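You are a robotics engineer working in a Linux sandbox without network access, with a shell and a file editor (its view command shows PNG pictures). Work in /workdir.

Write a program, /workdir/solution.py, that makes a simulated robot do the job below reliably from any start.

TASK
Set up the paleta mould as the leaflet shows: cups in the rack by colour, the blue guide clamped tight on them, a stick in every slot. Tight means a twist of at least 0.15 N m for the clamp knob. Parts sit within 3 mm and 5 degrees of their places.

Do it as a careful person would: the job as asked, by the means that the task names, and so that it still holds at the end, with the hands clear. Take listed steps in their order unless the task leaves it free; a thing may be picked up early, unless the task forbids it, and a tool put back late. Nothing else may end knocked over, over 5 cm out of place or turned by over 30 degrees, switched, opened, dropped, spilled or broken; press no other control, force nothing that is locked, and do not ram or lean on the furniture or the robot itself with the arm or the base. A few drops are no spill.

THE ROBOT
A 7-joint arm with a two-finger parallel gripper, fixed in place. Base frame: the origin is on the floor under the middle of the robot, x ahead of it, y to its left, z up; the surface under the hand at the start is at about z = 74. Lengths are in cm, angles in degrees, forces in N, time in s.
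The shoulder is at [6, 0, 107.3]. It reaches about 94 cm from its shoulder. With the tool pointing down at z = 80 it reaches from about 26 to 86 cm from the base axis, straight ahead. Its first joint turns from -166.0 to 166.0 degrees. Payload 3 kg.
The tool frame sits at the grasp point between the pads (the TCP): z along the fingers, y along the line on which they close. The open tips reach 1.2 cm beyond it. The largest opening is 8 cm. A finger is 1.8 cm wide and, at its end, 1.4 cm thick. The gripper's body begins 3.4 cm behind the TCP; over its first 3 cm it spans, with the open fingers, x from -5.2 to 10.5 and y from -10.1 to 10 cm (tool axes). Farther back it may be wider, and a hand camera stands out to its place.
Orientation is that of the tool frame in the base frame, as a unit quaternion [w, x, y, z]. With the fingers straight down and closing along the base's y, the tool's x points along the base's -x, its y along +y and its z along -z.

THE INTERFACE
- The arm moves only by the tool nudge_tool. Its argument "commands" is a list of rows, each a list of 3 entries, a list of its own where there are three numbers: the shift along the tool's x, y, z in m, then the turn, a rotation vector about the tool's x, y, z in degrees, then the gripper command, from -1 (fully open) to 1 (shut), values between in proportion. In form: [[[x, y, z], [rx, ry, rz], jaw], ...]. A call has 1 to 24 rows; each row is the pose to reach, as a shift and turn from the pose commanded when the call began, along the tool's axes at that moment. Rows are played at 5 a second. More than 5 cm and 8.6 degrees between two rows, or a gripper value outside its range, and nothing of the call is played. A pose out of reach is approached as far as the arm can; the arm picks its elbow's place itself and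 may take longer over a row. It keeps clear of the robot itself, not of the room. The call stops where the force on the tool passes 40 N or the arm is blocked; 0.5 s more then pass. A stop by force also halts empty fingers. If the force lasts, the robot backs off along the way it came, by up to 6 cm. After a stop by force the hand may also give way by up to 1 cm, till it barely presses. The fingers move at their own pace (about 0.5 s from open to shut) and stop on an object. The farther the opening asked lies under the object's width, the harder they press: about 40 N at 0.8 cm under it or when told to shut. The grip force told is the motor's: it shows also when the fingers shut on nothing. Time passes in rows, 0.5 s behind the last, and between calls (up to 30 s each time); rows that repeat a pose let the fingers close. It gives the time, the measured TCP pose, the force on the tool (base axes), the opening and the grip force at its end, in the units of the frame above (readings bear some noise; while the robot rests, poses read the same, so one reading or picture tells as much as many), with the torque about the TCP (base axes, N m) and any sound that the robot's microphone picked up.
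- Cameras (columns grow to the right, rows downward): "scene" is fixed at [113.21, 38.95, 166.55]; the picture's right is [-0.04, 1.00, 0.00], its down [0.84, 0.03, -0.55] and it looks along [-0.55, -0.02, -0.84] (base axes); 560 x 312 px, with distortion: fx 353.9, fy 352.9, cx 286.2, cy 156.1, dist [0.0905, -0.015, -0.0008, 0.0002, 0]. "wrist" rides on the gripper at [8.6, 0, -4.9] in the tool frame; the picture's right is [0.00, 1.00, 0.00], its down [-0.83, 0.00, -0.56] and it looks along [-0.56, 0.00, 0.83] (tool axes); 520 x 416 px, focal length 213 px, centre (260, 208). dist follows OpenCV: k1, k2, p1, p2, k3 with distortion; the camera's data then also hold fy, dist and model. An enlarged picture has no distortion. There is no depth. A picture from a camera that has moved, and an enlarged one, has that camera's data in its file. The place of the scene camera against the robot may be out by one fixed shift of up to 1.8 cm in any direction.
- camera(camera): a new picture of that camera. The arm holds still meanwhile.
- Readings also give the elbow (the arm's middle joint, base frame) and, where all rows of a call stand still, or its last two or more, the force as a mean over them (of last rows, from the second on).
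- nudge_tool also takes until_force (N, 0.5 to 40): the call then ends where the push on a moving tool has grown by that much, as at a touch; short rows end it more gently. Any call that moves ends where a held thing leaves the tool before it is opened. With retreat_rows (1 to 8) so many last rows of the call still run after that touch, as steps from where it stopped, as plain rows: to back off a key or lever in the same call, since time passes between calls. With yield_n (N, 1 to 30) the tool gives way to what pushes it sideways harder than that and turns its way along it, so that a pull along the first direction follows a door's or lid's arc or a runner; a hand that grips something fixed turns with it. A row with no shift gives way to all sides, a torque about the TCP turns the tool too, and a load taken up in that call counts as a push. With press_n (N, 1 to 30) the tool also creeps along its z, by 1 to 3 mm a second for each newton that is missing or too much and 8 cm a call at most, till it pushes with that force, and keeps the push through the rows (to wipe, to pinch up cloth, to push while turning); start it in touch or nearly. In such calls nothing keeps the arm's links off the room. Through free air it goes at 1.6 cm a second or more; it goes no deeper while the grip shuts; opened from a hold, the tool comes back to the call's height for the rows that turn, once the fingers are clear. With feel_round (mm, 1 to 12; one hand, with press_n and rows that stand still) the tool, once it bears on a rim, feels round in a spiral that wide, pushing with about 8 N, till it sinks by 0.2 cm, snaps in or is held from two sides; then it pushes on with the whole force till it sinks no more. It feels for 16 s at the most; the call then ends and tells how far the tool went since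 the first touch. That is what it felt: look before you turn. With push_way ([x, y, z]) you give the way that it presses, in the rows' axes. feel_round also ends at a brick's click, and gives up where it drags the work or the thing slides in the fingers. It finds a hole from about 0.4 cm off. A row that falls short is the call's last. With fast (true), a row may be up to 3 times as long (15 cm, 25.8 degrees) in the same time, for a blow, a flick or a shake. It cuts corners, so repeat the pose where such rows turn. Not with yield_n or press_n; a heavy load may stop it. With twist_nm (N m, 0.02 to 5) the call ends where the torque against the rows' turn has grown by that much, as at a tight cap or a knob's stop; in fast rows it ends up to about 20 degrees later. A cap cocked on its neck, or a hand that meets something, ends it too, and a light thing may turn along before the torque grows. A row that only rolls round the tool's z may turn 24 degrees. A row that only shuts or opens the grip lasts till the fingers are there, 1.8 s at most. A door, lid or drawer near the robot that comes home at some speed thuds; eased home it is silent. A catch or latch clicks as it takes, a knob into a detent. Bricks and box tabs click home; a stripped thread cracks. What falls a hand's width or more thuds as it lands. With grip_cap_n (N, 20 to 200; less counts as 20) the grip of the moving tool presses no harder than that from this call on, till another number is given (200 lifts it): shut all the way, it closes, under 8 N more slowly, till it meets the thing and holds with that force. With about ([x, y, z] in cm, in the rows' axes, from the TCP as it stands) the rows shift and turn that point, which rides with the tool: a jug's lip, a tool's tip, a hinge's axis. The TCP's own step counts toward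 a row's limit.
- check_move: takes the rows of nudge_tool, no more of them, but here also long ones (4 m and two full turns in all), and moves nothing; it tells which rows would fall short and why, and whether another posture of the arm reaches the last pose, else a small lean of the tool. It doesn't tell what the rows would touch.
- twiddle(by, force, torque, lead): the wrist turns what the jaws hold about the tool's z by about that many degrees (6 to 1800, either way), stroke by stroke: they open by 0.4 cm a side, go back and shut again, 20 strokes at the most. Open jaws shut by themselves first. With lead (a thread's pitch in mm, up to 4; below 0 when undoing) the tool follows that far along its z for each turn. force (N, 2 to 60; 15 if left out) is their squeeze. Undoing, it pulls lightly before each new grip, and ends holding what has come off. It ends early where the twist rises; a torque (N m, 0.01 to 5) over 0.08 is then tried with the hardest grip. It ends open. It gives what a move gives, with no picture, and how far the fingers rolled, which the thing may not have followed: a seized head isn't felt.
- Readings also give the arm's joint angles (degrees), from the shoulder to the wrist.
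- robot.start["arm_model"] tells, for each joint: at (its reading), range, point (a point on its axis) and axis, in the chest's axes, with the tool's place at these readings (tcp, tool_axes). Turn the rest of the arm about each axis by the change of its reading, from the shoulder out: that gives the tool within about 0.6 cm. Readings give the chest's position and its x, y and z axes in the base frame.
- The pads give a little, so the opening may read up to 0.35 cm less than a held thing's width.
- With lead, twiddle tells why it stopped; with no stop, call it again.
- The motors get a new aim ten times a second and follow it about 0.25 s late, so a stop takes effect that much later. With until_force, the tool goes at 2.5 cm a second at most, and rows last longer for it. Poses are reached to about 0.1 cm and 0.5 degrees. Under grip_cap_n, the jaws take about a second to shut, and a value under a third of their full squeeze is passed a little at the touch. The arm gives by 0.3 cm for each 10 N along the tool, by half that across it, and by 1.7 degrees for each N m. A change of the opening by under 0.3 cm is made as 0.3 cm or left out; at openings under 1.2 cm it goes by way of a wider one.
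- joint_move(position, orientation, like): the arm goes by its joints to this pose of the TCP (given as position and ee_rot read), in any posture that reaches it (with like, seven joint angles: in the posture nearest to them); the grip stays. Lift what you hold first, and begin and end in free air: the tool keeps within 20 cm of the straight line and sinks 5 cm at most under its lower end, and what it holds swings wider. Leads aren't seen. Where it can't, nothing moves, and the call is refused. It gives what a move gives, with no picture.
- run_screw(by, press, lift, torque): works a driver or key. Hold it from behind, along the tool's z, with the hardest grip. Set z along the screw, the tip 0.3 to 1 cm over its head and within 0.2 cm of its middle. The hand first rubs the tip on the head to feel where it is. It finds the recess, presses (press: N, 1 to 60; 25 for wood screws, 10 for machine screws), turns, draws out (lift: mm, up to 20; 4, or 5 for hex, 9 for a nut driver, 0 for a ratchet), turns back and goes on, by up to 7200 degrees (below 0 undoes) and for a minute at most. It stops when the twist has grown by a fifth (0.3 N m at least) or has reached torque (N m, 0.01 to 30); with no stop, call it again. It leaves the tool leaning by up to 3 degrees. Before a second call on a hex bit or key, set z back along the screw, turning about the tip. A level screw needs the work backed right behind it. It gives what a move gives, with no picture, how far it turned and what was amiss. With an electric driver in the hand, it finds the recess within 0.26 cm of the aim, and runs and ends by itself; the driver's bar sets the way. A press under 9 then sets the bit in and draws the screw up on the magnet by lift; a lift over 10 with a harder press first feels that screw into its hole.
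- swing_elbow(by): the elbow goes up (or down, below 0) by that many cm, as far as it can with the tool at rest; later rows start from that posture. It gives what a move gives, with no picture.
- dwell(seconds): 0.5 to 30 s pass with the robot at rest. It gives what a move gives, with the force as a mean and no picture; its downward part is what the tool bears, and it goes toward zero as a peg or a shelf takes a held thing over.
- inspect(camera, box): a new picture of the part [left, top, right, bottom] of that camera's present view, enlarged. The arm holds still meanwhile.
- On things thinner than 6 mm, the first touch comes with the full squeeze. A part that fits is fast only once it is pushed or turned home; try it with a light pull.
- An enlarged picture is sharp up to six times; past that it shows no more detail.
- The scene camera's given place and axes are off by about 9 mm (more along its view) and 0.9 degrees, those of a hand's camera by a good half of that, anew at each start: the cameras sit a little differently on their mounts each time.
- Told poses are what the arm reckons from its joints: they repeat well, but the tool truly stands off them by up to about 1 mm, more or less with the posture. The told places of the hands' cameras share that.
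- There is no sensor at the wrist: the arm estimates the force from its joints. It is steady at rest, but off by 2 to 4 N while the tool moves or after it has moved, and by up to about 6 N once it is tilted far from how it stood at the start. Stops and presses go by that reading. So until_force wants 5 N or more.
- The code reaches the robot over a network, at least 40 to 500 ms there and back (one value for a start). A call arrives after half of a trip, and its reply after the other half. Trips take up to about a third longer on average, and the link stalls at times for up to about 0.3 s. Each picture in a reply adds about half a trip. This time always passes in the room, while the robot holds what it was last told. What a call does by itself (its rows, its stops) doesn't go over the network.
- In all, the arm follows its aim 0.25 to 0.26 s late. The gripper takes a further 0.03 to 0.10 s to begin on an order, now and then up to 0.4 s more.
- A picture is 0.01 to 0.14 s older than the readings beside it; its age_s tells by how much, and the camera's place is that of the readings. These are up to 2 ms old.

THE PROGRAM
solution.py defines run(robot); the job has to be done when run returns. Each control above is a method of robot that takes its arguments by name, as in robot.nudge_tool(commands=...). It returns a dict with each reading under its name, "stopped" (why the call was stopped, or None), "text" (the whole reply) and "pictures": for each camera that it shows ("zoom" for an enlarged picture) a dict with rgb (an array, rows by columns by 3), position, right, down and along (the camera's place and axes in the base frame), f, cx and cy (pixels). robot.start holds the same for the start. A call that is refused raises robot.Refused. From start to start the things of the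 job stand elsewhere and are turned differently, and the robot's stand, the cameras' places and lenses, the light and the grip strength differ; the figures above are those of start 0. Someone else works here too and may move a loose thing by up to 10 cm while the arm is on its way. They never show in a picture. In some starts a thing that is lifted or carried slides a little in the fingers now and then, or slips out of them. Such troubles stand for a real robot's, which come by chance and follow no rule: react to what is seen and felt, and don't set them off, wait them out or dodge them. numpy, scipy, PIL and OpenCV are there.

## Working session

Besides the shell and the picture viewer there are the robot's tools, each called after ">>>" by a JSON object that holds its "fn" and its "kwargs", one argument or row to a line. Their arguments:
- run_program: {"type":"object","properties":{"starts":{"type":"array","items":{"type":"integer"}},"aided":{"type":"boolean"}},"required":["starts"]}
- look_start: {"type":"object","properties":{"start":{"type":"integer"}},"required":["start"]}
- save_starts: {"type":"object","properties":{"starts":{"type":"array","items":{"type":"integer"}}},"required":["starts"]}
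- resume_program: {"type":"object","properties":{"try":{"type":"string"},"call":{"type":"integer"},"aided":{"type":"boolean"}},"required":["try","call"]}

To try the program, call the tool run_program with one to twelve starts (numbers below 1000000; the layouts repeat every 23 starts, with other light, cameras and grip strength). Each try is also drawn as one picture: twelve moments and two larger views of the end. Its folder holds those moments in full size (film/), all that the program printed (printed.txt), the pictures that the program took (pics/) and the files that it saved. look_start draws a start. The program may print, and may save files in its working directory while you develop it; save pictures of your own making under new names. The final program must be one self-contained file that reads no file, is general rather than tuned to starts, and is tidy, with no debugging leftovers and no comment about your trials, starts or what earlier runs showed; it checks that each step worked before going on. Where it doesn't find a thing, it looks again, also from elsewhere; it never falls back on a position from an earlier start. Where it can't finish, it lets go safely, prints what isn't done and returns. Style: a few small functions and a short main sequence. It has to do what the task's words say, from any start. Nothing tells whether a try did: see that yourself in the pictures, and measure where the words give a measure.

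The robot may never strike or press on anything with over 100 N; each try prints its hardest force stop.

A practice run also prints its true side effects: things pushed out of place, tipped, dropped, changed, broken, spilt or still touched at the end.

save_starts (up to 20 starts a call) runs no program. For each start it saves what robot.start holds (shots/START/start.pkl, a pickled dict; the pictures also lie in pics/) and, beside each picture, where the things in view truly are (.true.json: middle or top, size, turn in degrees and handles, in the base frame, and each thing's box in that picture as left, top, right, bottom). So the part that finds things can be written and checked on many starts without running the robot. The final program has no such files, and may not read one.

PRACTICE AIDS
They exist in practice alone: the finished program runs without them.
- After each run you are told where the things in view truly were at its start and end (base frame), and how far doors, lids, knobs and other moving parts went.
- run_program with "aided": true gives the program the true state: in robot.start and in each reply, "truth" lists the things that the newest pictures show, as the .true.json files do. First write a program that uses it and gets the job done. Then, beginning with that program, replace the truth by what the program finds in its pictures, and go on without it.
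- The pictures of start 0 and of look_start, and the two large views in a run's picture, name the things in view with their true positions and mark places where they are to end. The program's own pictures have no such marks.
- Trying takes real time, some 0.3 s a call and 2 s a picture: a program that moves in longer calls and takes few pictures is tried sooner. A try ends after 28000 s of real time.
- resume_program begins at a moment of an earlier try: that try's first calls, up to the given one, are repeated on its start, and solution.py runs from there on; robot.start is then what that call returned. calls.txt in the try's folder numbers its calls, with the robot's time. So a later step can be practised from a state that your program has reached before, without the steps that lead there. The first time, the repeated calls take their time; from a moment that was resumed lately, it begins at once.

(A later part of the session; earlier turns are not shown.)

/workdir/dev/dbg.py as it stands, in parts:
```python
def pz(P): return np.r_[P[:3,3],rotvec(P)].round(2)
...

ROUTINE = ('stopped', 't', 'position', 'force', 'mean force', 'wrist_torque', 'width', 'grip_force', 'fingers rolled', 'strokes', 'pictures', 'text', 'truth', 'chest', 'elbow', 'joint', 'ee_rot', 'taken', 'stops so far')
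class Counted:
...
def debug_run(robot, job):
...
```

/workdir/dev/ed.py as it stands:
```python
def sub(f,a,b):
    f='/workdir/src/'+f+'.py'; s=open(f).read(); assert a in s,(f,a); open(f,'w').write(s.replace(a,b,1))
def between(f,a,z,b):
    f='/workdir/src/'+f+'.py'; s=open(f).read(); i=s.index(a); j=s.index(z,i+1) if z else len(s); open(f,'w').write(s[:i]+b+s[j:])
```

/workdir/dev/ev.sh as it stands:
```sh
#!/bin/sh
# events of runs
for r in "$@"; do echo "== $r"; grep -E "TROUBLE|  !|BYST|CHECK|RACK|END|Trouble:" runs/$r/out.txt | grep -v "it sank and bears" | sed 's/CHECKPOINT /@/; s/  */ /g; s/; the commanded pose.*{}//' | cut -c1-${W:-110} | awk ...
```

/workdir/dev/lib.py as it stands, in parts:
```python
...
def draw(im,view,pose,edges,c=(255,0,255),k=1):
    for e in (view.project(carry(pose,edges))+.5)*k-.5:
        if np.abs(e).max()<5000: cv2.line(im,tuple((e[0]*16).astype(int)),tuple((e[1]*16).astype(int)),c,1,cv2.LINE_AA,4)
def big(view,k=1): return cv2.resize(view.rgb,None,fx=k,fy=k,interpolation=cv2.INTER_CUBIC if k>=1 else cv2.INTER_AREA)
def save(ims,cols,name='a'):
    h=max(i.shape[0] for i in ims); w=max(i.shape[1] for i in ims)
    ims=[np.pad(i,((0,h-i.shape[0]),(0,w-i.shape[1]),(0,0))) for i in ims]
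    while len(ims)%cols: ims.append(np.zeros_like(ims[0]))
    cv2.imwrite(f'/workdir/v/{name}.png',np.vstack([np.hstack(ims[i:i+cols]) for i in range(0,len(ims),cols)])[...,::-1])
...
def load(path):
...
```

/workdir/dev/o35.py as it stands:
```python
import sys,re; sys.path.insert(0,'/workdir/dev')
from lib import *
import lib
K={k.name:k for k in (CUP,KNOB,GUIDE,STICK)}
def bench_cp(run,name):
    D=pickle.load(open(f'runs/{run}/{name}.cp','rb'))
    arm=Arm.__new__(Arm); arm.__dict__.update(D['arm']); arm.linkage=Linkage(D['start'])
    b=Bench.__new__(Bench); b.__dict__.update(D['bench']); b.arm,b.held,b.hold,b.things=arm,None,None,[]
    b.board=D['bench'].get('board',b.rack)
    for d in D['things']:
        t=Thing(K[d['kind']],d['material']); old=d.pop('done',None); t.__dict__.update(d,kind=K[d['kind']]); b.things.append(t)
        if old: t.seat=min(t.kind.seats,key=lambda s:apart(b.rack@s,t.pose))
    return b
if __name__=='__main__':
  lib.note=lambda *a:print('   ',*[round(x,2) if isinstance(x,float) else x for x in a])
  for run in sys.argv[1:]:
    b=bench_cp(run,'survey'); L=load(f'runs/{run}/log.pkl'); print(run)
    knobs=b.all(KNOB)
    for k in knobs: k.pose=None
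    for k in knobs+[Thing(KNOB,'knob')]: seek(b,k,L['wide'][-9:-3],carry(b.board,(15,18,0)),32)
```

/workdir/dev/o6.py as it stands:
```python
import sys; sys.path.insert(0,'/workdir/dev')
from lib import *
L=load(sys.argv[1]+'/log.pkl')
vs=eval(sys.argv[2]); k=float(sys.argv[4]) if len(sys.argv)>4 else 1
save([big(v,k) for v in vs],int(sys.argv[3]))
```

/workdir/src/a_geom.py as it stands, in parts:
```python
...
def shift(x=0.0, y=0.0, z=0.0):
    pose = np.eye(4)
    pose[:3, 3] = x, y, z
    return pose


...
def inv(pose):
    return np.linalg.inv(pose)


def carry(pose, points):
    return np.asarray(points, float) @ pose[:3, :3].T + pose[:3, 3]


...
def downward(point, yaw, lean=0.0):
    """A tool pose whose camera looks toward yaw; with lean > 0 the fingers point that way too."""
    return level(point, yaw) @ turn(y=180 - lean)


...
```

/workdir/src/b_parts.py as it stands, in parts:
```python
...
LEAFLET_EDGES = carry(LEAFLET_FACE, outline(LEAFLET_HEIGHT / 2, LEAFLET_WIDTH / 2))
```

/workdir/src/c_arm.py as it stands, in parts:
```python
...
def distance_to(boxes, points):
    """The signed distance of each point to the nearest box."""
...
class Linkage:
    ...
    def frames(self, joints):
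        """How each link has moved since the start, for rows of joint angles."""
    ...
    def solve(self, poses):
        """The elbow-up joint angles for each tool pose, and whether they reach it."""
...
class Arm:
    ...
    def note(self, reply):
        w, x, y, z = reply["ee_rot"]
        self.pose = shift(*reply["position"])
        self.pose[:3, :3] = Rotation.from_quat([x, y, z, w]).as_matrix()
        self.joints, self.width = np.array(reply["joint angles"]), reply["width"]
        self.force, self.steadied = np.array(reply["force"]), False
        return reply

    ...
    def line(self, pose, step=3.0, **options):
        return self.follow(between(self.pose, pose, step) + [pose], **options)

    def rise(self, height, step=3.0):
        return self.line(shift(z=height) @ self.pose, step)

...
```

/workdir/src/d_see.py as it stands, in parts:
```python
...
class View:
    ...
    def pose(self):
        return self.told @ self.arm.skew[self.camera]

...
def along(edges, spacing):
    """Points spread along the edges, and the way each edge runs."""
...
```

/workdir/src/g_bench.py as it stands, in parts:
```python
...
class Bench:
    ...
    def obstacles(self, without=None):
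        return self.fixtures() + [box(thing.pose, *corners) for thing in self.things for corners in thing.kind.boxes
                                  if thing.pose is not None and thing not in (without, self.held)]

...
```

```bash
cd /workdir && sed -i "s/'taken', 'stops so far')/'taken', 'stops so far', 'hardest press')/" dev/dbg.py && sed -i 's/grep -v "it sank and bears"/grep -vE "it sank and bears|None .\x27hardest press|as was asked|twist at"/' dev/ev.sh && for r in 028_start12 028_start20 029_start8 029_start9 029_start13 029_start0; do echo == $r; awk '/ plan /{p=$0} / grip /{g=$0} /left the tool; the c.*\{/{print p; print "    " substr(g,1,16), substr($0,1,48)}' runs/$r/out.txt | sed 's/  */ /g; s/ stop .*//' | cut -c1-170; done; grep -hE "blocked" runs/029_start8/out.txt runs/029_start13/out.txt | grep -o '} .*' 
```

```text
== 028_start12
[156] plan yellow cup 0.57 [ -3.63 -22.58 -0.05 0. 0. 28.23] hold [ -0. -0. 8.4 -127.28 127.28 0. ] 2.5
 [165] grip 2.43 [166] ! nudge_tool t=300.6 stopped in row 5: t
== 028_start20
[228] plan green cup 0.98 [ 15.82 -26.77 -0.05 0. 0. 59.06] hold [ -0. -0.12 8.39 -120.95 120.95 12.71] 2.5
 [237] grip 2.46 [241] ! nudge_tool t=398.9 stopped in row 5: t
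== 029_start8
[191] plan yellow cup 0.36 [ 15.41 -20.6 -0.05 0. 0. -50.9 ] hold [ 0. 0. 7.8 -120.95 120.95 12.71] 2.5
 [200] grip 2.47 [201] ! nudge_tool t=273.3 stopped in row 5: t
== 029_start9
[128] plan green cup 0.48 [ -7.68 -38.52 -0.03 0. 0. 66.94] hold [ -0. -0. 8.4 -127.28 127.28 0. ] 2.5
 [138] grip 2.46 [143] ! nudge_tool t=267.1 stopped in row 7: t
[360] plan purple cup 0.48 [ 3.98 -34.33 -0.05 0. 0. 65.74] hold [ -0. -0. 8.4 -127.28 127.28 0. ] 2.5
 [369] grip 2.52 [370] ! nudge_tool t=655.7 stopped in row 5: t
[389] plan purple cup 0.48 [ 4.09 -34.65 -0.13 0. 0. 67.65] hold [ -0. -0. 8.4 -127.28 127.28 0. ] 2.5
 [397] grip 2.49 [402] ! nudge_tool t=708.1 stopped in row 4: t
[468] plan purple cup 0.48 [ 4.2 -33.58 -0.01 -0. -0. -113.58] hold [ -0. -0. 8.4 -127.28 127.28 0. ] 2.5
 [477] grip 2.41 [478] ! nudge_tool t=839.0 stopped in row 5: t
== 029_start13
[85] plan purple cup 0.1 [-19.75 41.76 -1.32 0. 0. 90.05] hold [ 0. 0. 7.8 -127.28 127.28 0. ] 2.5
 [93] grip 2.48 [ [97] ! nudge_tool t=164.3 stopped in row 5: th
[427] plan green cup 5.34 [-19.84 46.02 0.29 71. -70.35 68.81] hold [ 0.61 0. 4.75 -0. -120. -0. ] 4.9
 [437] grip 4.96 [438] ! nudge_tool t=628.6 stopped in row 5: t
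== 029_start0
[154] plan purple cup 0.49 [ 3.53 -19.43 -0.08 0. 0. -0.04] hold [ -0. -0. 8.4 -127.28 127.28 0. ] 2.5
 [163] grip 2.42 [167] ! nudge_tool t=247.3 stopped in row 5: t
} [65.27, 59.38, 79.71] [41.8, 73.2, 4.7, 45.3, 3.5, 47.7, -29.5] 4.1
} [46.65, 74.51, 79.27] [47.4, 74.1, 22.6, 51.7, -0.8, 35.8, -49.6] 4.16
```

```bash
cd /workdir && sed -n '/^\[183\]/,/^\[524\]/p' runs/029_start9/out.txt | grep -E "purple|grip|TROUB" | sed 's/  */ /g; s/ stop .*//' | cut -c1-135 | tail -42; python3 dev/o6.py runs/029_start9 "[v for v in L['hovers']+L['loads'] if 360<v.n<480][:8]" 4 0.55
```

```text
(no output)
```

View /workdir/v/a.png

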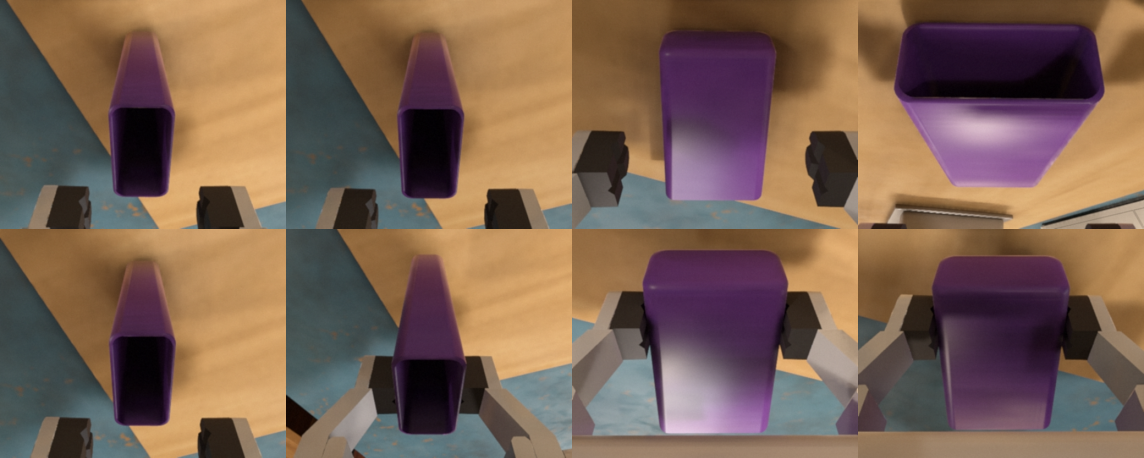

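```bash
cd /workdir && awk -F'[][]' '$2>=360 && $2<=515' runs/029_start9/out.txt | grep -E "plan|hover|grip|load|lower|left" | sed 's/  */ /g; s/ stop .*//; s/purple cup//' | cut -c1-120 | head -40
```

```text
[360] plan  0.48 [ 3.98 -34.33 -0.05 0. 0. 65.74] hold [ -0. -0. 8.4 -127.28 127.28 0. ] 2.5
[366] hover  0.92 [ 0.09 -0.06 0. 0. -0. 0.55]
[368] lower False [-0.02 0.01 0.09 -0.11 -0.02 -0.25] [-0.1 0.6 0.7]
[369] grip 2.52 [-0.02 0.02 0.08 -0.11 -0.02 -0.25]
[370] ! nudge_tool t=655.7 stopped in row 5: the held thing left the tool; the commanded pose is now the measured one {}
[389] plan  0.48 [ 4.09 -34.65 -0.13 0. 0. 67.65] hold [ -0. -0. 8.4 -127.28 127.28 0. ] 2.5
[394] hover  0.92 [-0.01 -0. -0.01 0. 0. 0.47]
[396] lower False [-0.01 -0.11 0.01 -0.11 -0.02 0.18] [-0.3 0.1 1.3]
[397] grip 2.49 [-0.02 -0.1 0.01 -0.11 -0.02 0.18]
[400] load  0.93 0.44 [ 0. -0.02 0.01 0.01 -0.34 -0.21] 2.49
[402] ! nudge_tool t=708.1 stopped in row 4: the held thing left the tool; the commanded pose is now the measured one {'
[402] TROUBLE a move was stopped: stopped in row 4: the held thing left the tool; the commanded pose is now the measured
[420] plan  8.79 [ 10.74 -30.68 1.27 -19.17 90.33 18.58] hold [-0.7 0. 2. 0. 90. 0. ] 4.9
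[425] hover  0.95 [-0. 0.06 0.21 0.51 0. 0.02]
[427] lower False [ 0.06 0.05 -0.01 0.04 0.17 0.18] [-0.2 0.4 0.9]
[428] grip 4.73 [ 0.06 0.05 -0.01 0.04 0.17 0.18]
[431] load  0.92 0.51 [-0.01 0.01 0.39 -0.17 -5.13 0.48] 4.73
[436] load  0.98 0.66 [ 0.02 -0.02 -0.2 0.39 2.85 -0.43] 4.73
[438] lower False [ 0. 0.02 0.1 -0.12 0.09 0.14] [0. 0.1 1.2]
[442] plan  5.33 [ 2.23 -29.86 1.48 53.27 80.1 -51.63] hold [ 0.61 0. 4.75 -0. -120. -0. ] 4.9
[450] hover  0.92 [-0.02 0.31 0.24 2.13 0. -0.07]
[452] lower False [ 0.06 -0.06 -0.04 -0.09 0.23 -0.1 ] [-0.7 -2.3 0.2]
[453] grip 4.93 [ 0.06 -0.06 -0.05 -0.07 0.34 -0.1 ]
[456] load  0.95 0.49 [-0.05 0.01 -0.08 -0.1 -1.9 0.57] 4.93
[462] load  0.99 0.6 [-0.15 0.01 0.08 1.25 -0.23 0.22] 4.93
[464] lower False [ 0.09 0.03 -0.04 -0.09 -0.09 -0.18] [-1.4 -1.8 5. ]
[468] plan  0.48 [ 4.2 -33.58 -0.01 -0. -0. -113.58] hold [ -0. -0. 8.4 -127.28 127.28 0. ] 2.5
[474] hover  0.92 [ 0.05 -0.07 0.01 0. 0. 0.46]
[476] lower False [-0.01 0.01 0.01 -0.34 -0.07 -0.36] [-0.1 -1.3 0.6]
[477] grip 2.41 [-0.01 0.01 0. -0.34 -0.07 -0.36]
[478] ! nudge_tool t=839.0 stopped in row 5: the held thing left the tool; the commanded pose is now the measured one {}
[498] plan  0.48 [ 3.27 -33.77 -0.12 0. 0. 72.06] hold [ -0. -0. 8.4 -127.28 127.28 0. ] 2.5
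[503] hover  0.92 [-0.01 -0. 0.02 0. 0. 0.38]
[505] lower False [-0.02 -0.01 0.03 -0.11 -0.03 0.18] [ 0. -1. 1.1]
[506] grip 2.49 [-0. -0. 0.04 0.06 0.25 0.18]
[509] load  0.93 0.48 [-0. -0. 0.02 0.6 -0.89 -0.21] 2.49
```

```bash
cd /workdir && cat > dev/o38.py <<'E'
import sys; sys.path.insert(0,'/workdir/dev')
from o35 import *
for run,J in (('029_start8',[41.8,73.2,4.7,45.3,3.5,47.7,-29.5]),('029_start13',[47.4,74.1,22.6,51.7,-0.8,35.8,-49.6])):
    b=bench_cp(run,'guide'); lk=b.arm.linkage; F=lk.frames(np.array([J])); boxes=b.obstacles()
    print(run,'leaflet',pz(inv(b.board)@b.leaflet),'shoulder',carry(inv(b.board),lk.shoulder),'corner',carry(inv(b.board)@b.leaflet,LEAFLET_EDGES[:,0]).round(1).tolist())
    for i,balls in lk.balls.items():
        balls=np.array(balls); P=carry(F[i][0],balls[:,:3]); d=np.array([distance_to([x],P)-balls[:,3] for x in boxes]); k=np.unravel_index(d.argmin(),d.shape)
        print('  link',i,'gap',d.min().round(2),'box',k[0],'ball',k[1],carry(inv(b.board),P[k[1]]))
    print('  elbow',carry(inv(b.board)@F[2][0],lk.points[3]))
E
python3 dev/o38.py; ls runs/029_start8/film runs/029_start13/film | tr '\n' ' '
```

```text
029_start8 leaflet [-13.63 -19.93  -1.2    0.     0.     2.46] shoulder [-62.66  -3.19  32.1 ] corner [[-14.5, 1.1, -0.6], [-29.5, 0.4, 25.3], [-27.7, -41.6, 25.3], [-12.7, -40.9, -0.6]]
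  link 2 gap 2.09 box 10 ball 4 [-30.23 -10.31  32.89]
  link 3 gap 8.9 box 10 ball 1 [-21.38  -4.98  38.03]
  link 4 gap 7.8 box 14 ball 6 [ 7.9  -0.72 22.89]
  link 5 gap 7.77 box 14 ball 0 [ 7.66 -4.68 22.36]
  elbow [-30.04  -4.34  33.36]
029_start13 leaflet [-14.51 -23.48  -1.2    0.     0.     1.46] shoulder [-62.82  -3.09  32.11] corner [[-15.0, -2.5, -0.6], [-30.0, -2.9, 25.3], [-28.9, -44.9, 25.3], [-14.0, -44.5, -0.6]]
  link 2 gap 0.29 box 10 ball 4 [-29.64  -4.01  31.23]
  link 3 gap 9.12 box 10 ball 1 [-21.27   1.55  36.91]
  link 4 gap 5.05 box 8 ball 6 [ 3.87 16.33 20.96]
  link 5 gap 4.24 box 8 ball 0 [ 4.49 12.64 19.52]
  elbow [-30.51   1.49  33.45]
runs/029_start13/film: 00_0s.png 01_32s.png 02_84s.png 03_126s.png 04_185s.png 05_231s.png 06_321s.png 07_401s.png 08_559s.png 09_768s.png 10_891s.png 11_1063s.png  runs/029_start8/film: 00_0s.png 01_32s.png 02_79s.png 03_113s.png 04_165s.png 05_209s.png 06_293s.png 07_364s.png 08_505s.png 09_696s.png 10_799s.png 11_924s.png 
```

```bash
cd /workdir && cat > dev/o39.py <<'E'
import sys; sys.path.insert(0,'/workdir/dev')
from o35 import *
ims=[]
for run in ('029_start8','029_start13'):
    L=load(f'runs/{run}/log.pkl')
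    for v in L['scene'][:1]+L['wide'][-3::2]:
        im=big(v,1); draw(im,v,L['leaflet'],np.concatenate([np.stack([p-.3*w,p+.3*w],1) for p,w in [along(LEAFLET_EDGES,1.2)]])); ims.append(cv2.resize(im,None,fx=.8,fy=.8,interpolation=cv2.INTER_AREA))
    print([t for n,T in L['truths'] for t in T if 'leaf' in t['name'] or 'stand' in t['name'] or 'card' in t['name']][:1])
save(ims,3)
E
python3 dev/o39.py
```

```text
[]
[]
```

View /workdir/v/a.png

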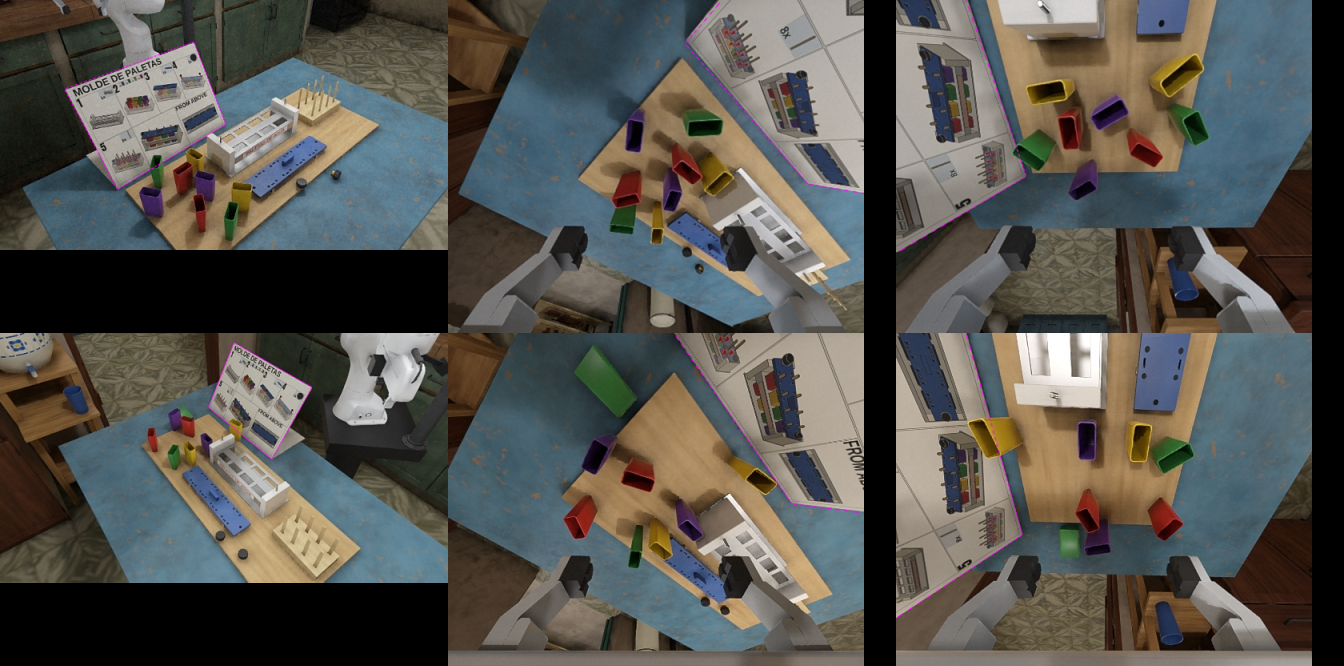

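```bash
cd /workdir && python3 - <<'E'
import sys; sys.path.insert(0,'dev')
from ed import *
between('c_arm','    def solve(self, poses):','        free = ','''    def solve(self, poses, swing=0.0):
        """The joint angles for each tool pose, with the elbow up or swung aside by that much, and whether they reach it."""
        poses = np.asarray(poses)
        bearing = np.degrees(np.arctan2(*(poses[:, :3, 3] - self.shoulder).T[1::-1]))
        joints = np.tile([0.0, 30, 0, 95, 0, 55, 0], (len(poses), 1))
        if np.any(swing):
            joints[:, 1], joints[:, 2], joints[:, 3], joints[:, 4] = 70, swing, 55, -swing
        joints[:, 0] = bearing - joints[:, 2] / 6
        joints[:, 6] = bearing - np.degrees(np.arctan2(-poses[:, 0, 1], poses[:, 1, 1]))
''')
E
cat > dev/t8.py <<'E'

def job(bench):
    arm = bench.arm; lk = arm.linkage
    def jm(pose, like):
        x, y, z, w = Rotation.from_matrix(pose[:3, :3]).as_quat()
        try:
            r = arm.note(arm.robot.joint_move(position=pose[:3, 3].tolist(), orientation=[w, x, y, z], like=like.tolist()))
            note('jm', r['t'], like, '->', arm.joints, pz(inv(pose) @ arm.pose), r['stopped'])
        except arm.robot.Refused as e:
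            note('refused', like, str(e)[:300])
    def at(r, z, lean, b=80): return downward(lk.shoulder * (1, 1, 0) + (r * np.cos(np.radians(b)), r * np.sin(np.radians(b)), z), b + 180, -lean)
    arm.rise(8)
    P = at(80, 96, 40)
    for sw in (0, 40, 0, -80, -60):
        j, ok = lk.solve([P], sw); note(ok)
        jm(P, j[0])
    for r, z in ((82, 93), (84, 90), (86, 88), (88, 88), (90, 88), (91, 88), (91.5, 88), (92, 88), (92.5, 88), (80, 96)):
        Q = at(r, z, 40); arm.line(Q, 1.0); j, ok = lk.solve([Q], arm.joints[2])
        note(r, z, arm.joints, pz(inv(Q) @ arm.pose)[:3], ok, j[0])
    Q = at(88, 88, 40); arm.line(Q); jm(Q, lk.solve([Q], -70)[0][0]); jm(shift(z=-1) @ Q, lk.solve([shift(z=-1) @ Q], -70)[0][0])

def run(robot):
    debug_run(robot, job)
E
dev/mk t8
```

```text
(no output)
```

>>> {"fn": "run_program", "kwargs": {
  "starts": [1],
  "aided": true
}}

```text
start 1: the program ran to its end; ended at 37 s after 19 calls; force stops 0; side effects: none; picture: runs/030_start1/film.png
truly, at the start (base frame, cm): red paleta cup middle [60.7, -22.5, 79.6], turned -31.0 degrees; paleta stick middle [62.3, 27.5, 80.9], turned 90.0 degrees; red paleta cup middle [73.0, -34.9, 79.6], turned -136.0 degrees; paleta stick middle [56.3, 27.5, 80.9], turned 90.0 degrees; yellow paleta cup middle [49.6, -17.8, 79.6], turned -135.0 degrees; paleta stick middle [62.3, 31.7, 80.9], turned 90.0 degrees; yellow paleta cup middle [67.9, -17.8, 79.6], turned 161.0 degrees; paleta stick middle [56.3, 31.7, 80.9], turned 90.0 degrees; green paleta cup middle [74.1, -22.7, 79.6], turned 99.0 degrees; paleta stick middle [62.3, 35.9, 80.9], turned 90.0 degrees; green paleta cup middle [54.6, -29.5, 79.6], turned -178.0 degrees; paleta stick middle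 [56.3, 35.9, 80.9], turned 90.0 degrees; purple paleta cup middle [60.5, -15.5, 79.6], turned 90.0 degrees; paleta stick middle [62.3, 40.1, 80.9], turned 90.0 degrees; purple paleta cup middle [60.4, -32.4, 79.6], turned 90.0 degrees; paleta stick middle [56.3, 40.1, 80.9], turned 90.0 degrees
truly, at the end (base frame, cm): red paleta cup middle [60.7, -22.5, 79.6], turned -31.0 degrees; paleta stick middle [62.3, 27.5, 80.9], turned 90.0 degrees; red paleta cup middle [73.0, -34.9, 79.6], turned -136.0 degrees; paleta stick middle [56.3, 27.5, 80.9], turned 90.0 degrees; yellow paleta cup middle [49.6, -17.8, 79.6], turned -135.0 degrees; paleta stick middle [62.3, 31.7, 80.9], turned 90.0 degrees; yellow paleta cup middle [67.9, -17.8, 79.6], turned 161.0 degrees; paleta stick middle [56.3, 31.7, 80.9], turned 90.0 degrees; green paleta cup middle [74.1, -22.7, 79.6], turned 99.0 degrees; paleta stick middle [62.3, 35.9, 80.9], turned 90.0 degrees; green paleta cup middle [54.6, -29.5, 79.6], turned -178.0 degrees; paleta stick middle [56.3, 35.9, 80.9], turned 90.0 degrees; purple paleta cup middle [60.5, -15.5, 79.6], turned 90.0 degrees; paleta stick middle [62.3, 40.1, 80.9], turned 90.0 degrees; purple paleta cup middle [60.4, -32.4, 79.6], turned 90.0 degrees; paleta stick middle [56.3, 40.1, 80.9], turned 90.0 degrees
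```

```bash
cd /workdir && sed 's/  */ /g' runs/030_start1/out.txt | cut -c1-260
```

```text
[1] [ True]
[2] jm 6.6 [ 80.01 39.22 0. 94.12 -0.03 6.66 -179.97] -> [ 76.8 39.3 3. 94. -8.1 7. -174.1] [-0.04 0.01 0.01 -0.15 -0.22 -0.31] None
[2] [ True]
[3] jm 8.9 [ 45.82 48.85 40. 87.99 -66.81 20.31 -137.71] -> [ 46.1 48.6 39.5 88. -65.9 20. -138.5] [ 0. 0.07 -0.01 0.13 -0.07 -0.11] None
[3] [ True]
[4] jm 11.2 [ 80.01 39.22 0. 94.12 -0.03 6.66 -179.97] -> [ 77.1 39.3 2.8 94. -5.6 6.8 -176.3] [ 0.06 -0.01 -0.05 0.22 -0. -0.08] None
[4] [False]
[5] jm 12.8 [ 132.71 78.35 -80. 87.24 105.03 48.87 -224.79] -> [ 93.2 40.6 -13.3 92.3 29.4 9.4 -201.3] [ 0.02 0.01 0.03 -0.01 -0.35 -0.01] None
[5] [False]
[6] jm 16.0 [125.67 60.45 -60. 86.7 86.23 32.7 133.44] -> [ 43.5 50.5 43.6 87.6 -70.4 22.4 -136.3] [ 0.02 -0. 0. 0.02 -0.08 0.19] None
[7] 82 93 [ 47. 56.2 41.3 81.2 -71.5 22. -137.4] [-0.05 0.01 0.02] [ True] [ 47.1 56.16 41.3 81.16 -71.07 22.1 -137.63]
[8] 84 90 [ 50.2 62.3 40. 73.8 -71.3 22.3 -139.7] [ 0.01 0.03 -0.06] [ True] [ 50.37 62.42 40. 73.68 -70.92 22.34 -139.93]
[9] 86 88 [ 53.2 68.6 40.4 65.3 -69.3 23.8 -144.4] [ 0.01 -0.05 0.01] [ True] [ 53.18 68.55 40.4 65.38 -69.6 23.72 -143.99]
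[10] 88 88 [ 56. 73.4 42.1 56.6 -66.4 26.7 -150.2] [-0.04 0.04 0.02] [ True] [ 55.99 73.3 42.1 56.68 -66.57 26.6 -149.83]
[11] 90 88 [ 60.4 79.4 44.4 44.4 -62.7 30.5 -157.6] [ 0.01 -0.05 -0. ] [ True] [ 60.43 79.45 44.4 44.38 -62.91 30.4 -157.35]
[12] 91 88 [ 64.9 84.4 46. 33.4 -59.7 33.6 -163.4] [-0.01 0. -0.01] [ True] [ 65.01 84.47 46. 33.14 -59.45 33.55 -163.75]
[13] 91.5 88 [ 77.6 82.5 7.7 27.3 -9.8 30.2 -177.3] [ 0.01 0.05 -0.11] [False] [ 77.68 82.32 7.7 31. -9.89 30.41 -177.37]
[14] ! nudge_tool t=27.1 None {'out of reach, approached as far as the arm can': 'row 1 (row 1: the arm is stretched; short by 0.7 cm and 0.0 degrees)'} [21.92, 90.04, 88.09] [77.7, 82.5, 7.7, 27.2, -9.8, 30.3, -177.3] 7.99
[14] 92 88 [ 77.7 82.5 7.7 27.2 -9.8 30.3 -177.3] [-0.38 0.04 -0.44] [False] [ 76.89 75.79 7.7 39.68 -9.51 24.95 -177.46]
[15] ! nudge_tool t=27.9 None {'out of reach, approached as far as the arm can': 'row 1 (row 1: the arm is stretched; short by 0.5 cm and 0.0 degrees)'} [21.92, 90.04, 88.11] [77.9, 83.4, 7.4, 25.5, -9.2, 31.1, -177.6] 7.99
[15] 92.5 88 [ 77.9 83.4 7.4 25.5 -9.2 31.1 -177.6] [-0.75 0.04 -0.77] [False] [ 77.01 79.33 7.4 32.77 -12.01 28.11 -174.76]
[16] 80 96 [ 61.5 41.8 18.9 91.4 -40.5 10.5 -151.1] [-0.05 -0.03 -0. ] [ True] [ 61.64 41.74 18.9 91.29 -40.18 10.81 -151.44]
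[18] jm 36.1 [ 112.61 86.31 -70. 55.73 96.2 39.51 -212.48] -> [ 100.2 70.2 -33.4 57.6 55.6 23.1 -207.1] [-0.02 -0.03 0.04 -0.07 -0.06 -0.01] None
[19] jm 37.0 [ 112.25 87.4 -70. 54.94 96.92 39.01 -212.43] -> [ 101.3 72.4 -36.2 56.4 60. 23.9 -208.3] [-0. -0.05 0.01 -0. -0.15 0.01] None
[19] END cpu 0.77 MB 100
```

```bash
cd /workdir && wc -l src/*.py && cat src/a_geom.py src/b_parts.py src/c_arm.py
```

```text
   83 src/a_geom.py
   72 src/b_parts.py
  174 src/c_arm.py
  206 src/d_see.py
  153 src/e_survey.py
  220 src/f_things.py
  110 src/g_bench.py
  203 src/h_find.py
  101 src/i_plan.py
  200 src/j_handle.py
  189 src/k_steps.py
 1711 total
"""Sets up the paleta mould: cups by colour, guide, two clamp knobs, eight sticks.

Lengths are in cm and angles in degrees; poses are 4x4 matrices in the base frame.
"""
import itertools
from collections import namedtuple

import cv2
import numpy as np
from scipy.ndimage import binary_fill_holes
from scipy.optimize import least_squares
from scipy.spatial import ConvexHull
from scipy.spatial.transform import Rotation

X, Y, Z = np.eye(3)


class Trouble(Exception):
    """A step could not be done."""


# ---------------------------------------------------------------- poses

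def shift(x=0.0, y=0.0, z=0.0):
    pose = np.eye(4)
    pose[:3, 3] = x, y, z
    return pose


def turn(x=0.0, y=0.0, z=0.0):
    """The pose that turns by a rotation vector."""
    pose = np.eye(4)
    pose[:3, :3] = cv2.Rodrigues(np.radians([x, y, z]).astype(float))[0]
    return pose


def inv(pose):
    return np.linalg.inv(pose)


def carry(pose, points):
    return np.asarray(points, float) @ pose[:3, :3].T + pose[:3, 3]


def rotvec(pose):
    return Rotation.from_matrix(pose[:3, :3]).as_rotvec(degrees=True)


def unit(v):
    return v / np.maximum(np.linalg.norm(v, axis=-1, keepdims=True), 1e-9)


def angle(a, b):
    return np.degrees(np.arccos(np.clip(unit(a) @ unit(b), -1, 1)))


def heading(v):
    return np.degrees(np.arctan2(v[1], v[0]))


def apart(a, b):
    return np.linalg.norm(a[:3, 3] - b[:3, 3])


def level(point, yaw):
    return shift(*point) @ turn(z=yaw)


def downward(point, yaw, lean=0.0):
    """A tool pose whose camera looks toward yaw; with lean > 0 the fingers point that way too."""
    return level(point, yaw) @ turn(y=180 - lean)


def between(a, b, step=4.0, turn_step=7.0):
    """Poses on the straight way from a to b, without a."""
    spin = rotvec(inv(a) @ b)
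    count = int(max(apart(a, b) / step, np.linalg.norm(spin) / turn_step)) + 1
    return [shift(*(b[:3, 3] - a[:3, 3]) * k) @ a @ turn(*spin * k)
            for k in np.arange(1, count + 1) / count]


def grid(*axes):
    return np.stack(np.meshgrid(*axes, indexing="ij"), -1)


# ---------------------------------------------------------------- what the things look like
# The rack's frame lies on the board, under the rack's middle: x toward its label, y along it.
# The board's frame is that of a rack in its usual place.

BOARD_HEIGHT = 75.2
TABLE_DROP = 1.2
TABLE = (-32.0, -60.0, -6.0), (48.0, 60.0, -TABLE_DROP)
BOARD = (-11.0, -39.9, -TABLE_DROP), (21.8, 39.9, 0.0)
RACK_BOXES = [((-6.0, -15.4, 0), (6.0, 15.4, 0.3)), ((-5.2, -13.2, 0), (5.2, 13.2, 6.2)),
              ((-5.2, 13.1, 0), (5.2, 15.3, 9.3)), ((-5.2, -15.3, 0), (5.2, -13.1, 9.3)),
              ((-0.3, 13.9, 9), (0.3, 14.5, 11.5)), ((-0.3, -14.5, 9), (0.3, -13.9, 11.5))]
SUPPORTS = [((10.0, y - 0.6, 0), (18.0, y + 0.6, 1.2)) for y in (-9.5, 9.5)]
COLUMNS = (-9.3, -3.1, 3.1, 9.3)
PLACES = [(x, y) for y in COLUMNS for x in (-2.6, 2.6)]
STUDS = (-14.2, 14.2)
WINDOW_TOP, BLOCK_TOP, STUD_TOP = 6.15, 9.3, 11.5
GUIDE_THICK = 0.8
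GUIDE_TOP, THREAD_START = BLOCK_TOP + GUIDE_THICK, STUD_TOP - 0.75
DOTS = np.array([(x, y + side, 0) for x in (-2.4, 2.4) for y in COLUMNS for side in (-1.55, 1.55)])
HOLDER = (-4.8, -8.4, 0.0), (4.8, 8.4, 3.0)
HOLDER_PLACE, GUIDE_PLACE = (2.5, 29.8, 0.0), (14.0, 0.0, 2.0)
POCKETS = [(x, y) for y in (-6.3, -2.1, 2.1, 6.3) for x in (-3.0, 3.0)]
LEAFLET_WIDTH, LEAFLET_HEIGHT, LEAFLET_LEAN = 42.0, 29.9, 30.0
PADS = np.array([(0.9, -4.9, 1.04), (0.9, 4.9, 1.04)])
FINGERTIP = np.array([-0.9, 0.0, 1.1])
WOOD = np.array([190.0, 157.0, 112.0])
MARGIN = 0.65
CELL = 0.5
CUP_SEAT, STICK_SEAT, STICK_LENGTH = 0.5, 0.9, 11.4
KNOB_TWIST = 0.3
COLOURS = ("red", "yellow", "green", "purple")


def outline(half_x, half_y, z=0.0, x=0.0, y=0.0):
    """The four edges of a level rectangle, each as its two ends, counter-clockwise."""
    return loop(np.array([(x + a * half_x, y + b * half_y, z) for a, b in ((1, 1), (-1, 1), (-1, -1), (1, -1))]))


def ring(half_x, half_y, z, radius, count=16):
    """Points round a level rectangle with rounded corners."""
    a = (np.arange(count) + 0.5) * 2 * np.pi / count
    return np.stack([np.sign(np.cos(a)) * (half_x - radius) + radius * np.cos(a),
                     np.sign(np.sin(a)) * (half_y - radius) + radius * np.sin(a), np.full(count, z)], 1)


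def loop(points):
    return np.stack([points, np.roll(points, -1, 0)], 1)


def lathe(*profile):
    return np.concatenate([ring(radius, radius, z, radius, 24) for radius, z in profile])


def prism(half_x, half_y, radius, *heights):
    return np.concatenate([ring(half_x, half_y, z, radius) for z in heights])


def box(pose, low, high):
    """An obstacle: the pose of its middle and its half sizes."""
    low, high = np.array(low, float), np.array(high, float)
    return pose @ shift(*(low + high) / 2), (high - low) / 2


RACK_EDGES = np.concatenate([outline(1.25, 2.54, WINDOW_TOP, x, y) for x, y in PLACES]
                            + [outline(5.0, 1.08, BLOCK_TOP, 0, y) for y in STUDS])
BOARD_EDGES = outline(16.4, 39.9, 0, 5.4)
STUD = lathe((0.3, BLOCK_TOP), (0.3, STUD_TOP - 0.1), (0.2, STUD_TOP))
HOLDER_EDGES = outline(4.8, 8.4, 3.0)
LEAFLET_FACE = shift(z=0.6) @ turn(y=-LEAFLET_LEAN) @ shift(z=LEAFLET_HEIGHT / 2) @ turn(y=90)
LEAFLET_EDGES = carry(LEAFLET_FACE, outline(LEAFLET_HEIGHT / 2, LEAFLET_WIDTH / 2))


# ---------------------------------------------------------------- the arm's shape and reach

def hand_balls(opening):
    """Balls (x, y, z, radius) in the tool's frame that stand for fingers, body, camera and mount."""
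    balls = []
    for side in (-1, 1):
        pad = opening / 2
        balls += [(x, side * (pad + y), z, 0.4) for x in (-0.5, 0.5) for y in (0.4, 1.0) for z in (0.8, 0.2, -0.4)]
        balls += [(x, side * (pad + y), z, 0.55) for x in (-0.45, 0.45) for y, z in ((1.4, -1.3), (2.0, -2.3), (2.1, -3.1))]
    balls += [(x, y, -4.3, 0.95) for x in (-1.15, 1.15) for y in np.linspace(-9.1, 9.1, 15)]
    balls += [(0, y, z, 2.6) for y in np.linspace(-7.6, 7.6, 7) for z in (-6.3, -9.0)]
    balls += [(x, y, z, 0.6) for x in (-4.75, -3.5) for y in (-1.05, 0, 1.05) for z in (-5.2, -8.0)]
    balls += [(9.3, 0, -6.3, 1.85), (6.8, 0, -7.8, 1.0), (5.0, 0, -8.7, 1.0)]
    balls += [(0, 0, -13.0, 4.7), (0, -6.0, -13.0, 3.6), (0, 8.5, -12.0, 2.2)]
    return np.array(balls)


def distance_to(boxes, points):
    """The signed distance of each point to the nearest box."""
    nearest = np.full(points.shape[:-1], 99.0)
    for pose, half in boxes:
        out = np.abs((points - pose[:3, 3]) @ pose[:3, :3]) - half
        nearest = np.minimum(nearest, np.linalg.norm(np.maximum(out, 0), axis=-1) + np.minimum(out.max(-1), 0))
    return nearest


def clearance(boxes, poses, balls):
    """For each pose, the least gap between the balls that ride on it and the boxes."""
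    poses = np.asarray(poses)
    points = balls[:, :3] @ poses[:, :3, :3].transpose(0, 2, 1) + poses[:, None, :3, 3]
    return (distance_to(boxes, points) - balls[:, 3]).min(1)


class Linkage:
    """Forward and inverse kinematics for many postures at once."""

    def __init__(self, start):
        model = start["arm_model"]
        chest = shift(*start["chest position"])
        chest[:3, :3] = np.transpose(start["chest axes"])
        self.points = carry(chest, model["point"])
        self.axes = unit(np.array(model["axis"]) @ chest[:3, :3].T)
        self.at, self.range = np.array(model["at"]), np.array(model["range"])
        self.tool = shift(*carry(chest, model["tcp"]))
        self.tool[:3, :3] = Rotation.from_matrix(chest[:3, :3] @ np.transpose(model["tool_axes"])).as_matrix()
        self.shoulder = self.points[1]
        p, a = self.points, self.axes
        forearm = [(22, 0, 5.8), (18, 4.5, 4.8), (13, 7.5, 3.4), (8, 8.5, 3.4), (12, 3, 4.0), (0, 7.5, 5.0), (0, 4, 5.2)]
        self.balls = {
            2: [(*p[2] - d * a[2], 5.8) for d in (1, 7, 13, 19)] + [(*p[3] + d * a[3], 5.5) for d in (-6, -2, 2, 6)],
            3: [(*p[4] - d * a[4], 5.8) for d in (28, 33)],
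            4: [(*p[4] - d * a[4] + side * a[5], radius) for d, side, radius in forearm],
            5: [(*p[4], 4.9), (*(p[4] + p[6] - 10.7 * a[6]) / 2, 4.9)] + [(*p[6] - d * a[6], 4.6) for d in (7, 11, 15)]}

    def frames(self, joints):
        """How each link has moved since the start, for rows of joint angles."""
        moved, frames = np.eye(4), []
        for i in range(7):
            spin = Rotation.from_rotvec(np.outer(joints[:, i] - self.at[i], self.axes[i]), degrees=True).as_matrix()
            step = np.tile(np.eye(4), (len(joints), 1, 1))
            step[:, :3, :3], step[:, :3, 3] = spin, self.points[i] - spin @ self.points[i]
            moved = moved @ step
            frames.append(moved)
        return frames

    def poses(self, joints):
        return self.frames(joints)[6] @ self.tool

    def solve(self, poses, swing=0.0):
        """The joint angles for each tool pose, with the elbow up or swung aside by that much, and whether they reach it."""
        poses = np.asarray(poses)
        bearing = np.degrees(np.arctan2(*(poses[:, :3, 3] - self.shoulder).T[1::-1]))
        joints = np.tile([0.0, 30, 0, 95, 0, 55, 0], (len(poses), 1))
        if np.any(swing):
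            joints[:, 1], joints[:, 2], joints[:, 3], joints[:, 4] = 70, swing, 55, -swing
        joints[:, 0] = bearing - joints[:, 2] / 6
        joints[:, 6] = bearing - np.degrees(np.arctan2(-poses[:, 0, 1], poses[:, 1, 1]))
        free = [0, 1, 3, 4, 5, 6]
        for damping in np.geomspace(8, 0.02, 22):
            frames = self.frames(joints)
            now = frames[6] @ self.tool
            spin = Rotation.from_matrix(poses[:, :3, :3] @ now[:, :3, :3].transpose(0, 2, 1)).as_rotvec()
            miss = np.concatenate([poses[:, :3, 3] - now[:, :3, 3], 20 * spin], 1)
            axes = np.stack([frames[i][:, :3, :3] @ self.axes[i] for i in free], 1)
            pivots = np.stack([frames[i][:, :3, :3] @ self.points[i] + frames[i][:, :3, 3] for i in free], 1)
            rates = np.concatenate([np.cross(axes, now[:, None, :3, 3] - pivots), 20 * axes], 2)
            step = np.linalg.solve(rates @ rates.transpose(0, 2, 1) + damping ** 2 * np.eye(6), rates @ miss[..., None])
            joints[:, free] += np.clip(np.degrees(step[..., 0]), -25, 25)
            joints[:, 3] = np.maximum(joints[:, 3], 31)
        joints[:, 6] = (joints[:, 6] - self.range[6].mean() + 180) % 360 + self.range[6].mean() - 180
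        spare = np.array([8, 3, 0, 12, 60, 12, 20])
        inside = (joints > self.range[:, 0] + spare) & (joints < self.range[:, 1] - spare)
        return joints, (np.linalg.norm(miss, axis=1) < 0.05) & inside.all(1)

    def clearance(self, boxes, joints):
        frames = self.frames(joints)
        return np.min([clearance(boxes, frames[i], np.array(balls)) for i, balls in self.balls.items()], 0)


# ---------------------------------------------------------------- moving and looking

class Arm:
    """The robot, in absolute poses, with its corrected cameras."""

    def __init__(self, robot):
        self.robot = robot
        self.linkage = Linkage(robot.start)
        self.opening = 8.0
        self.mounts = []
        self.skew = {"wrist": np.eye(4), "scene": np.eye(4)}
        self.gain = {"wrist": np.ones(3), "scene": np.ones(3)}
        self.note(robot.start)
        self.steady(robot.start["pictures"]["wrist"])

    def note(self, reply):
        w, x, y, z = reply["ee_rot"]
        self.pose = shift(*reply["position"])
        self.pose[:3, :3] = Rotation.from_quat([x, y, z, w]).as_matrix()
        self.joints, self.width = np.array(reply["joint angles"]), reply["width"]
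        self.force, self.steadied = np.array(reply["force"]), False
        return reply

    def steady(self, picture):
        """Takes the tool's pose from the hand camera's place, which is told with less noise."""
        camera = camera_pose(picture)
        if not self.steadied:
            self.mounts.append(inv(self.pose) @ camera)
        mount = np.mean(self.mounts, 0)
        mount[:3, :3] = Rotation.from_matrix(mount[:3, :3]).as_matrix()
        self.pose, self.steadied = camera @ inv(mount), True

    def follow(self, poses, **options):
        """Moves through the poses; gives the reason for a stop, or None."""
        for first in range(0, len(poses), 24):
            steps = [inv(self.pose) @ pose for pose in poses[first:first + 24]]
            rows = [[(step[:3, 3] / 100).tolist(), rotvec(step).tolist(), 1 - self.opening / 4] for step in steps]
            reply = self.note(self.robot.nudge_tool(commands=rows, **options))
            if reply["stopped"]:
                return reply["stopped"]
        return None

    def line(self, pose, step=3.0, **options):
        return self.follow(between(self.pose, pose, step) + [pose], **options)

    def rise(self, height, step=3.0):
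        return self.line(shift(z=height) @ self.pose, step)

    def jaws(self, opening, **options):
        self.opening = float(np.clip(opening, 0, 8))
        self.follow([self.pose] * 3, **options)

    def raise_elbow(self):
        if abs(self.joints[2]) > 20:
            self.note(self.robot.swing_elbow(by=15))

    def look(self, camera="wrist"):
        picture = self.robot.camera(camera=camera)["pictures"][camera]
        if camera == "wrist":
            self.steady(picture)
        return View(self, camera, picture)

    def zoom(self, view, points, margin=8):
        """An enlarged picture of the points, or the view itself where that gains nothing."""
        size = np.array(view.rgb.shape[1::-1])
        pixels = view.project(np.reshape(points, (-1, 3)))
        low, high = np.clip(pixels.min(0) - margin, 0, size), np.clip(pixels.max(0) + margin, 0, size)
        if (high - low).min() < 4 or ((high - low) / size).max() > 0.85:
            return view
        half = np.maximum((high - low) / 2, size / 12)
        middle = np.clip((low + high) / 2, half, size - half)
        frame = [int(v) for v in (*middle - half, *middle + half)]
        return View(self, view.camera, self.robot.inspect(camera=view.camera, box=frame)["pictures"]["zoom"])
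```

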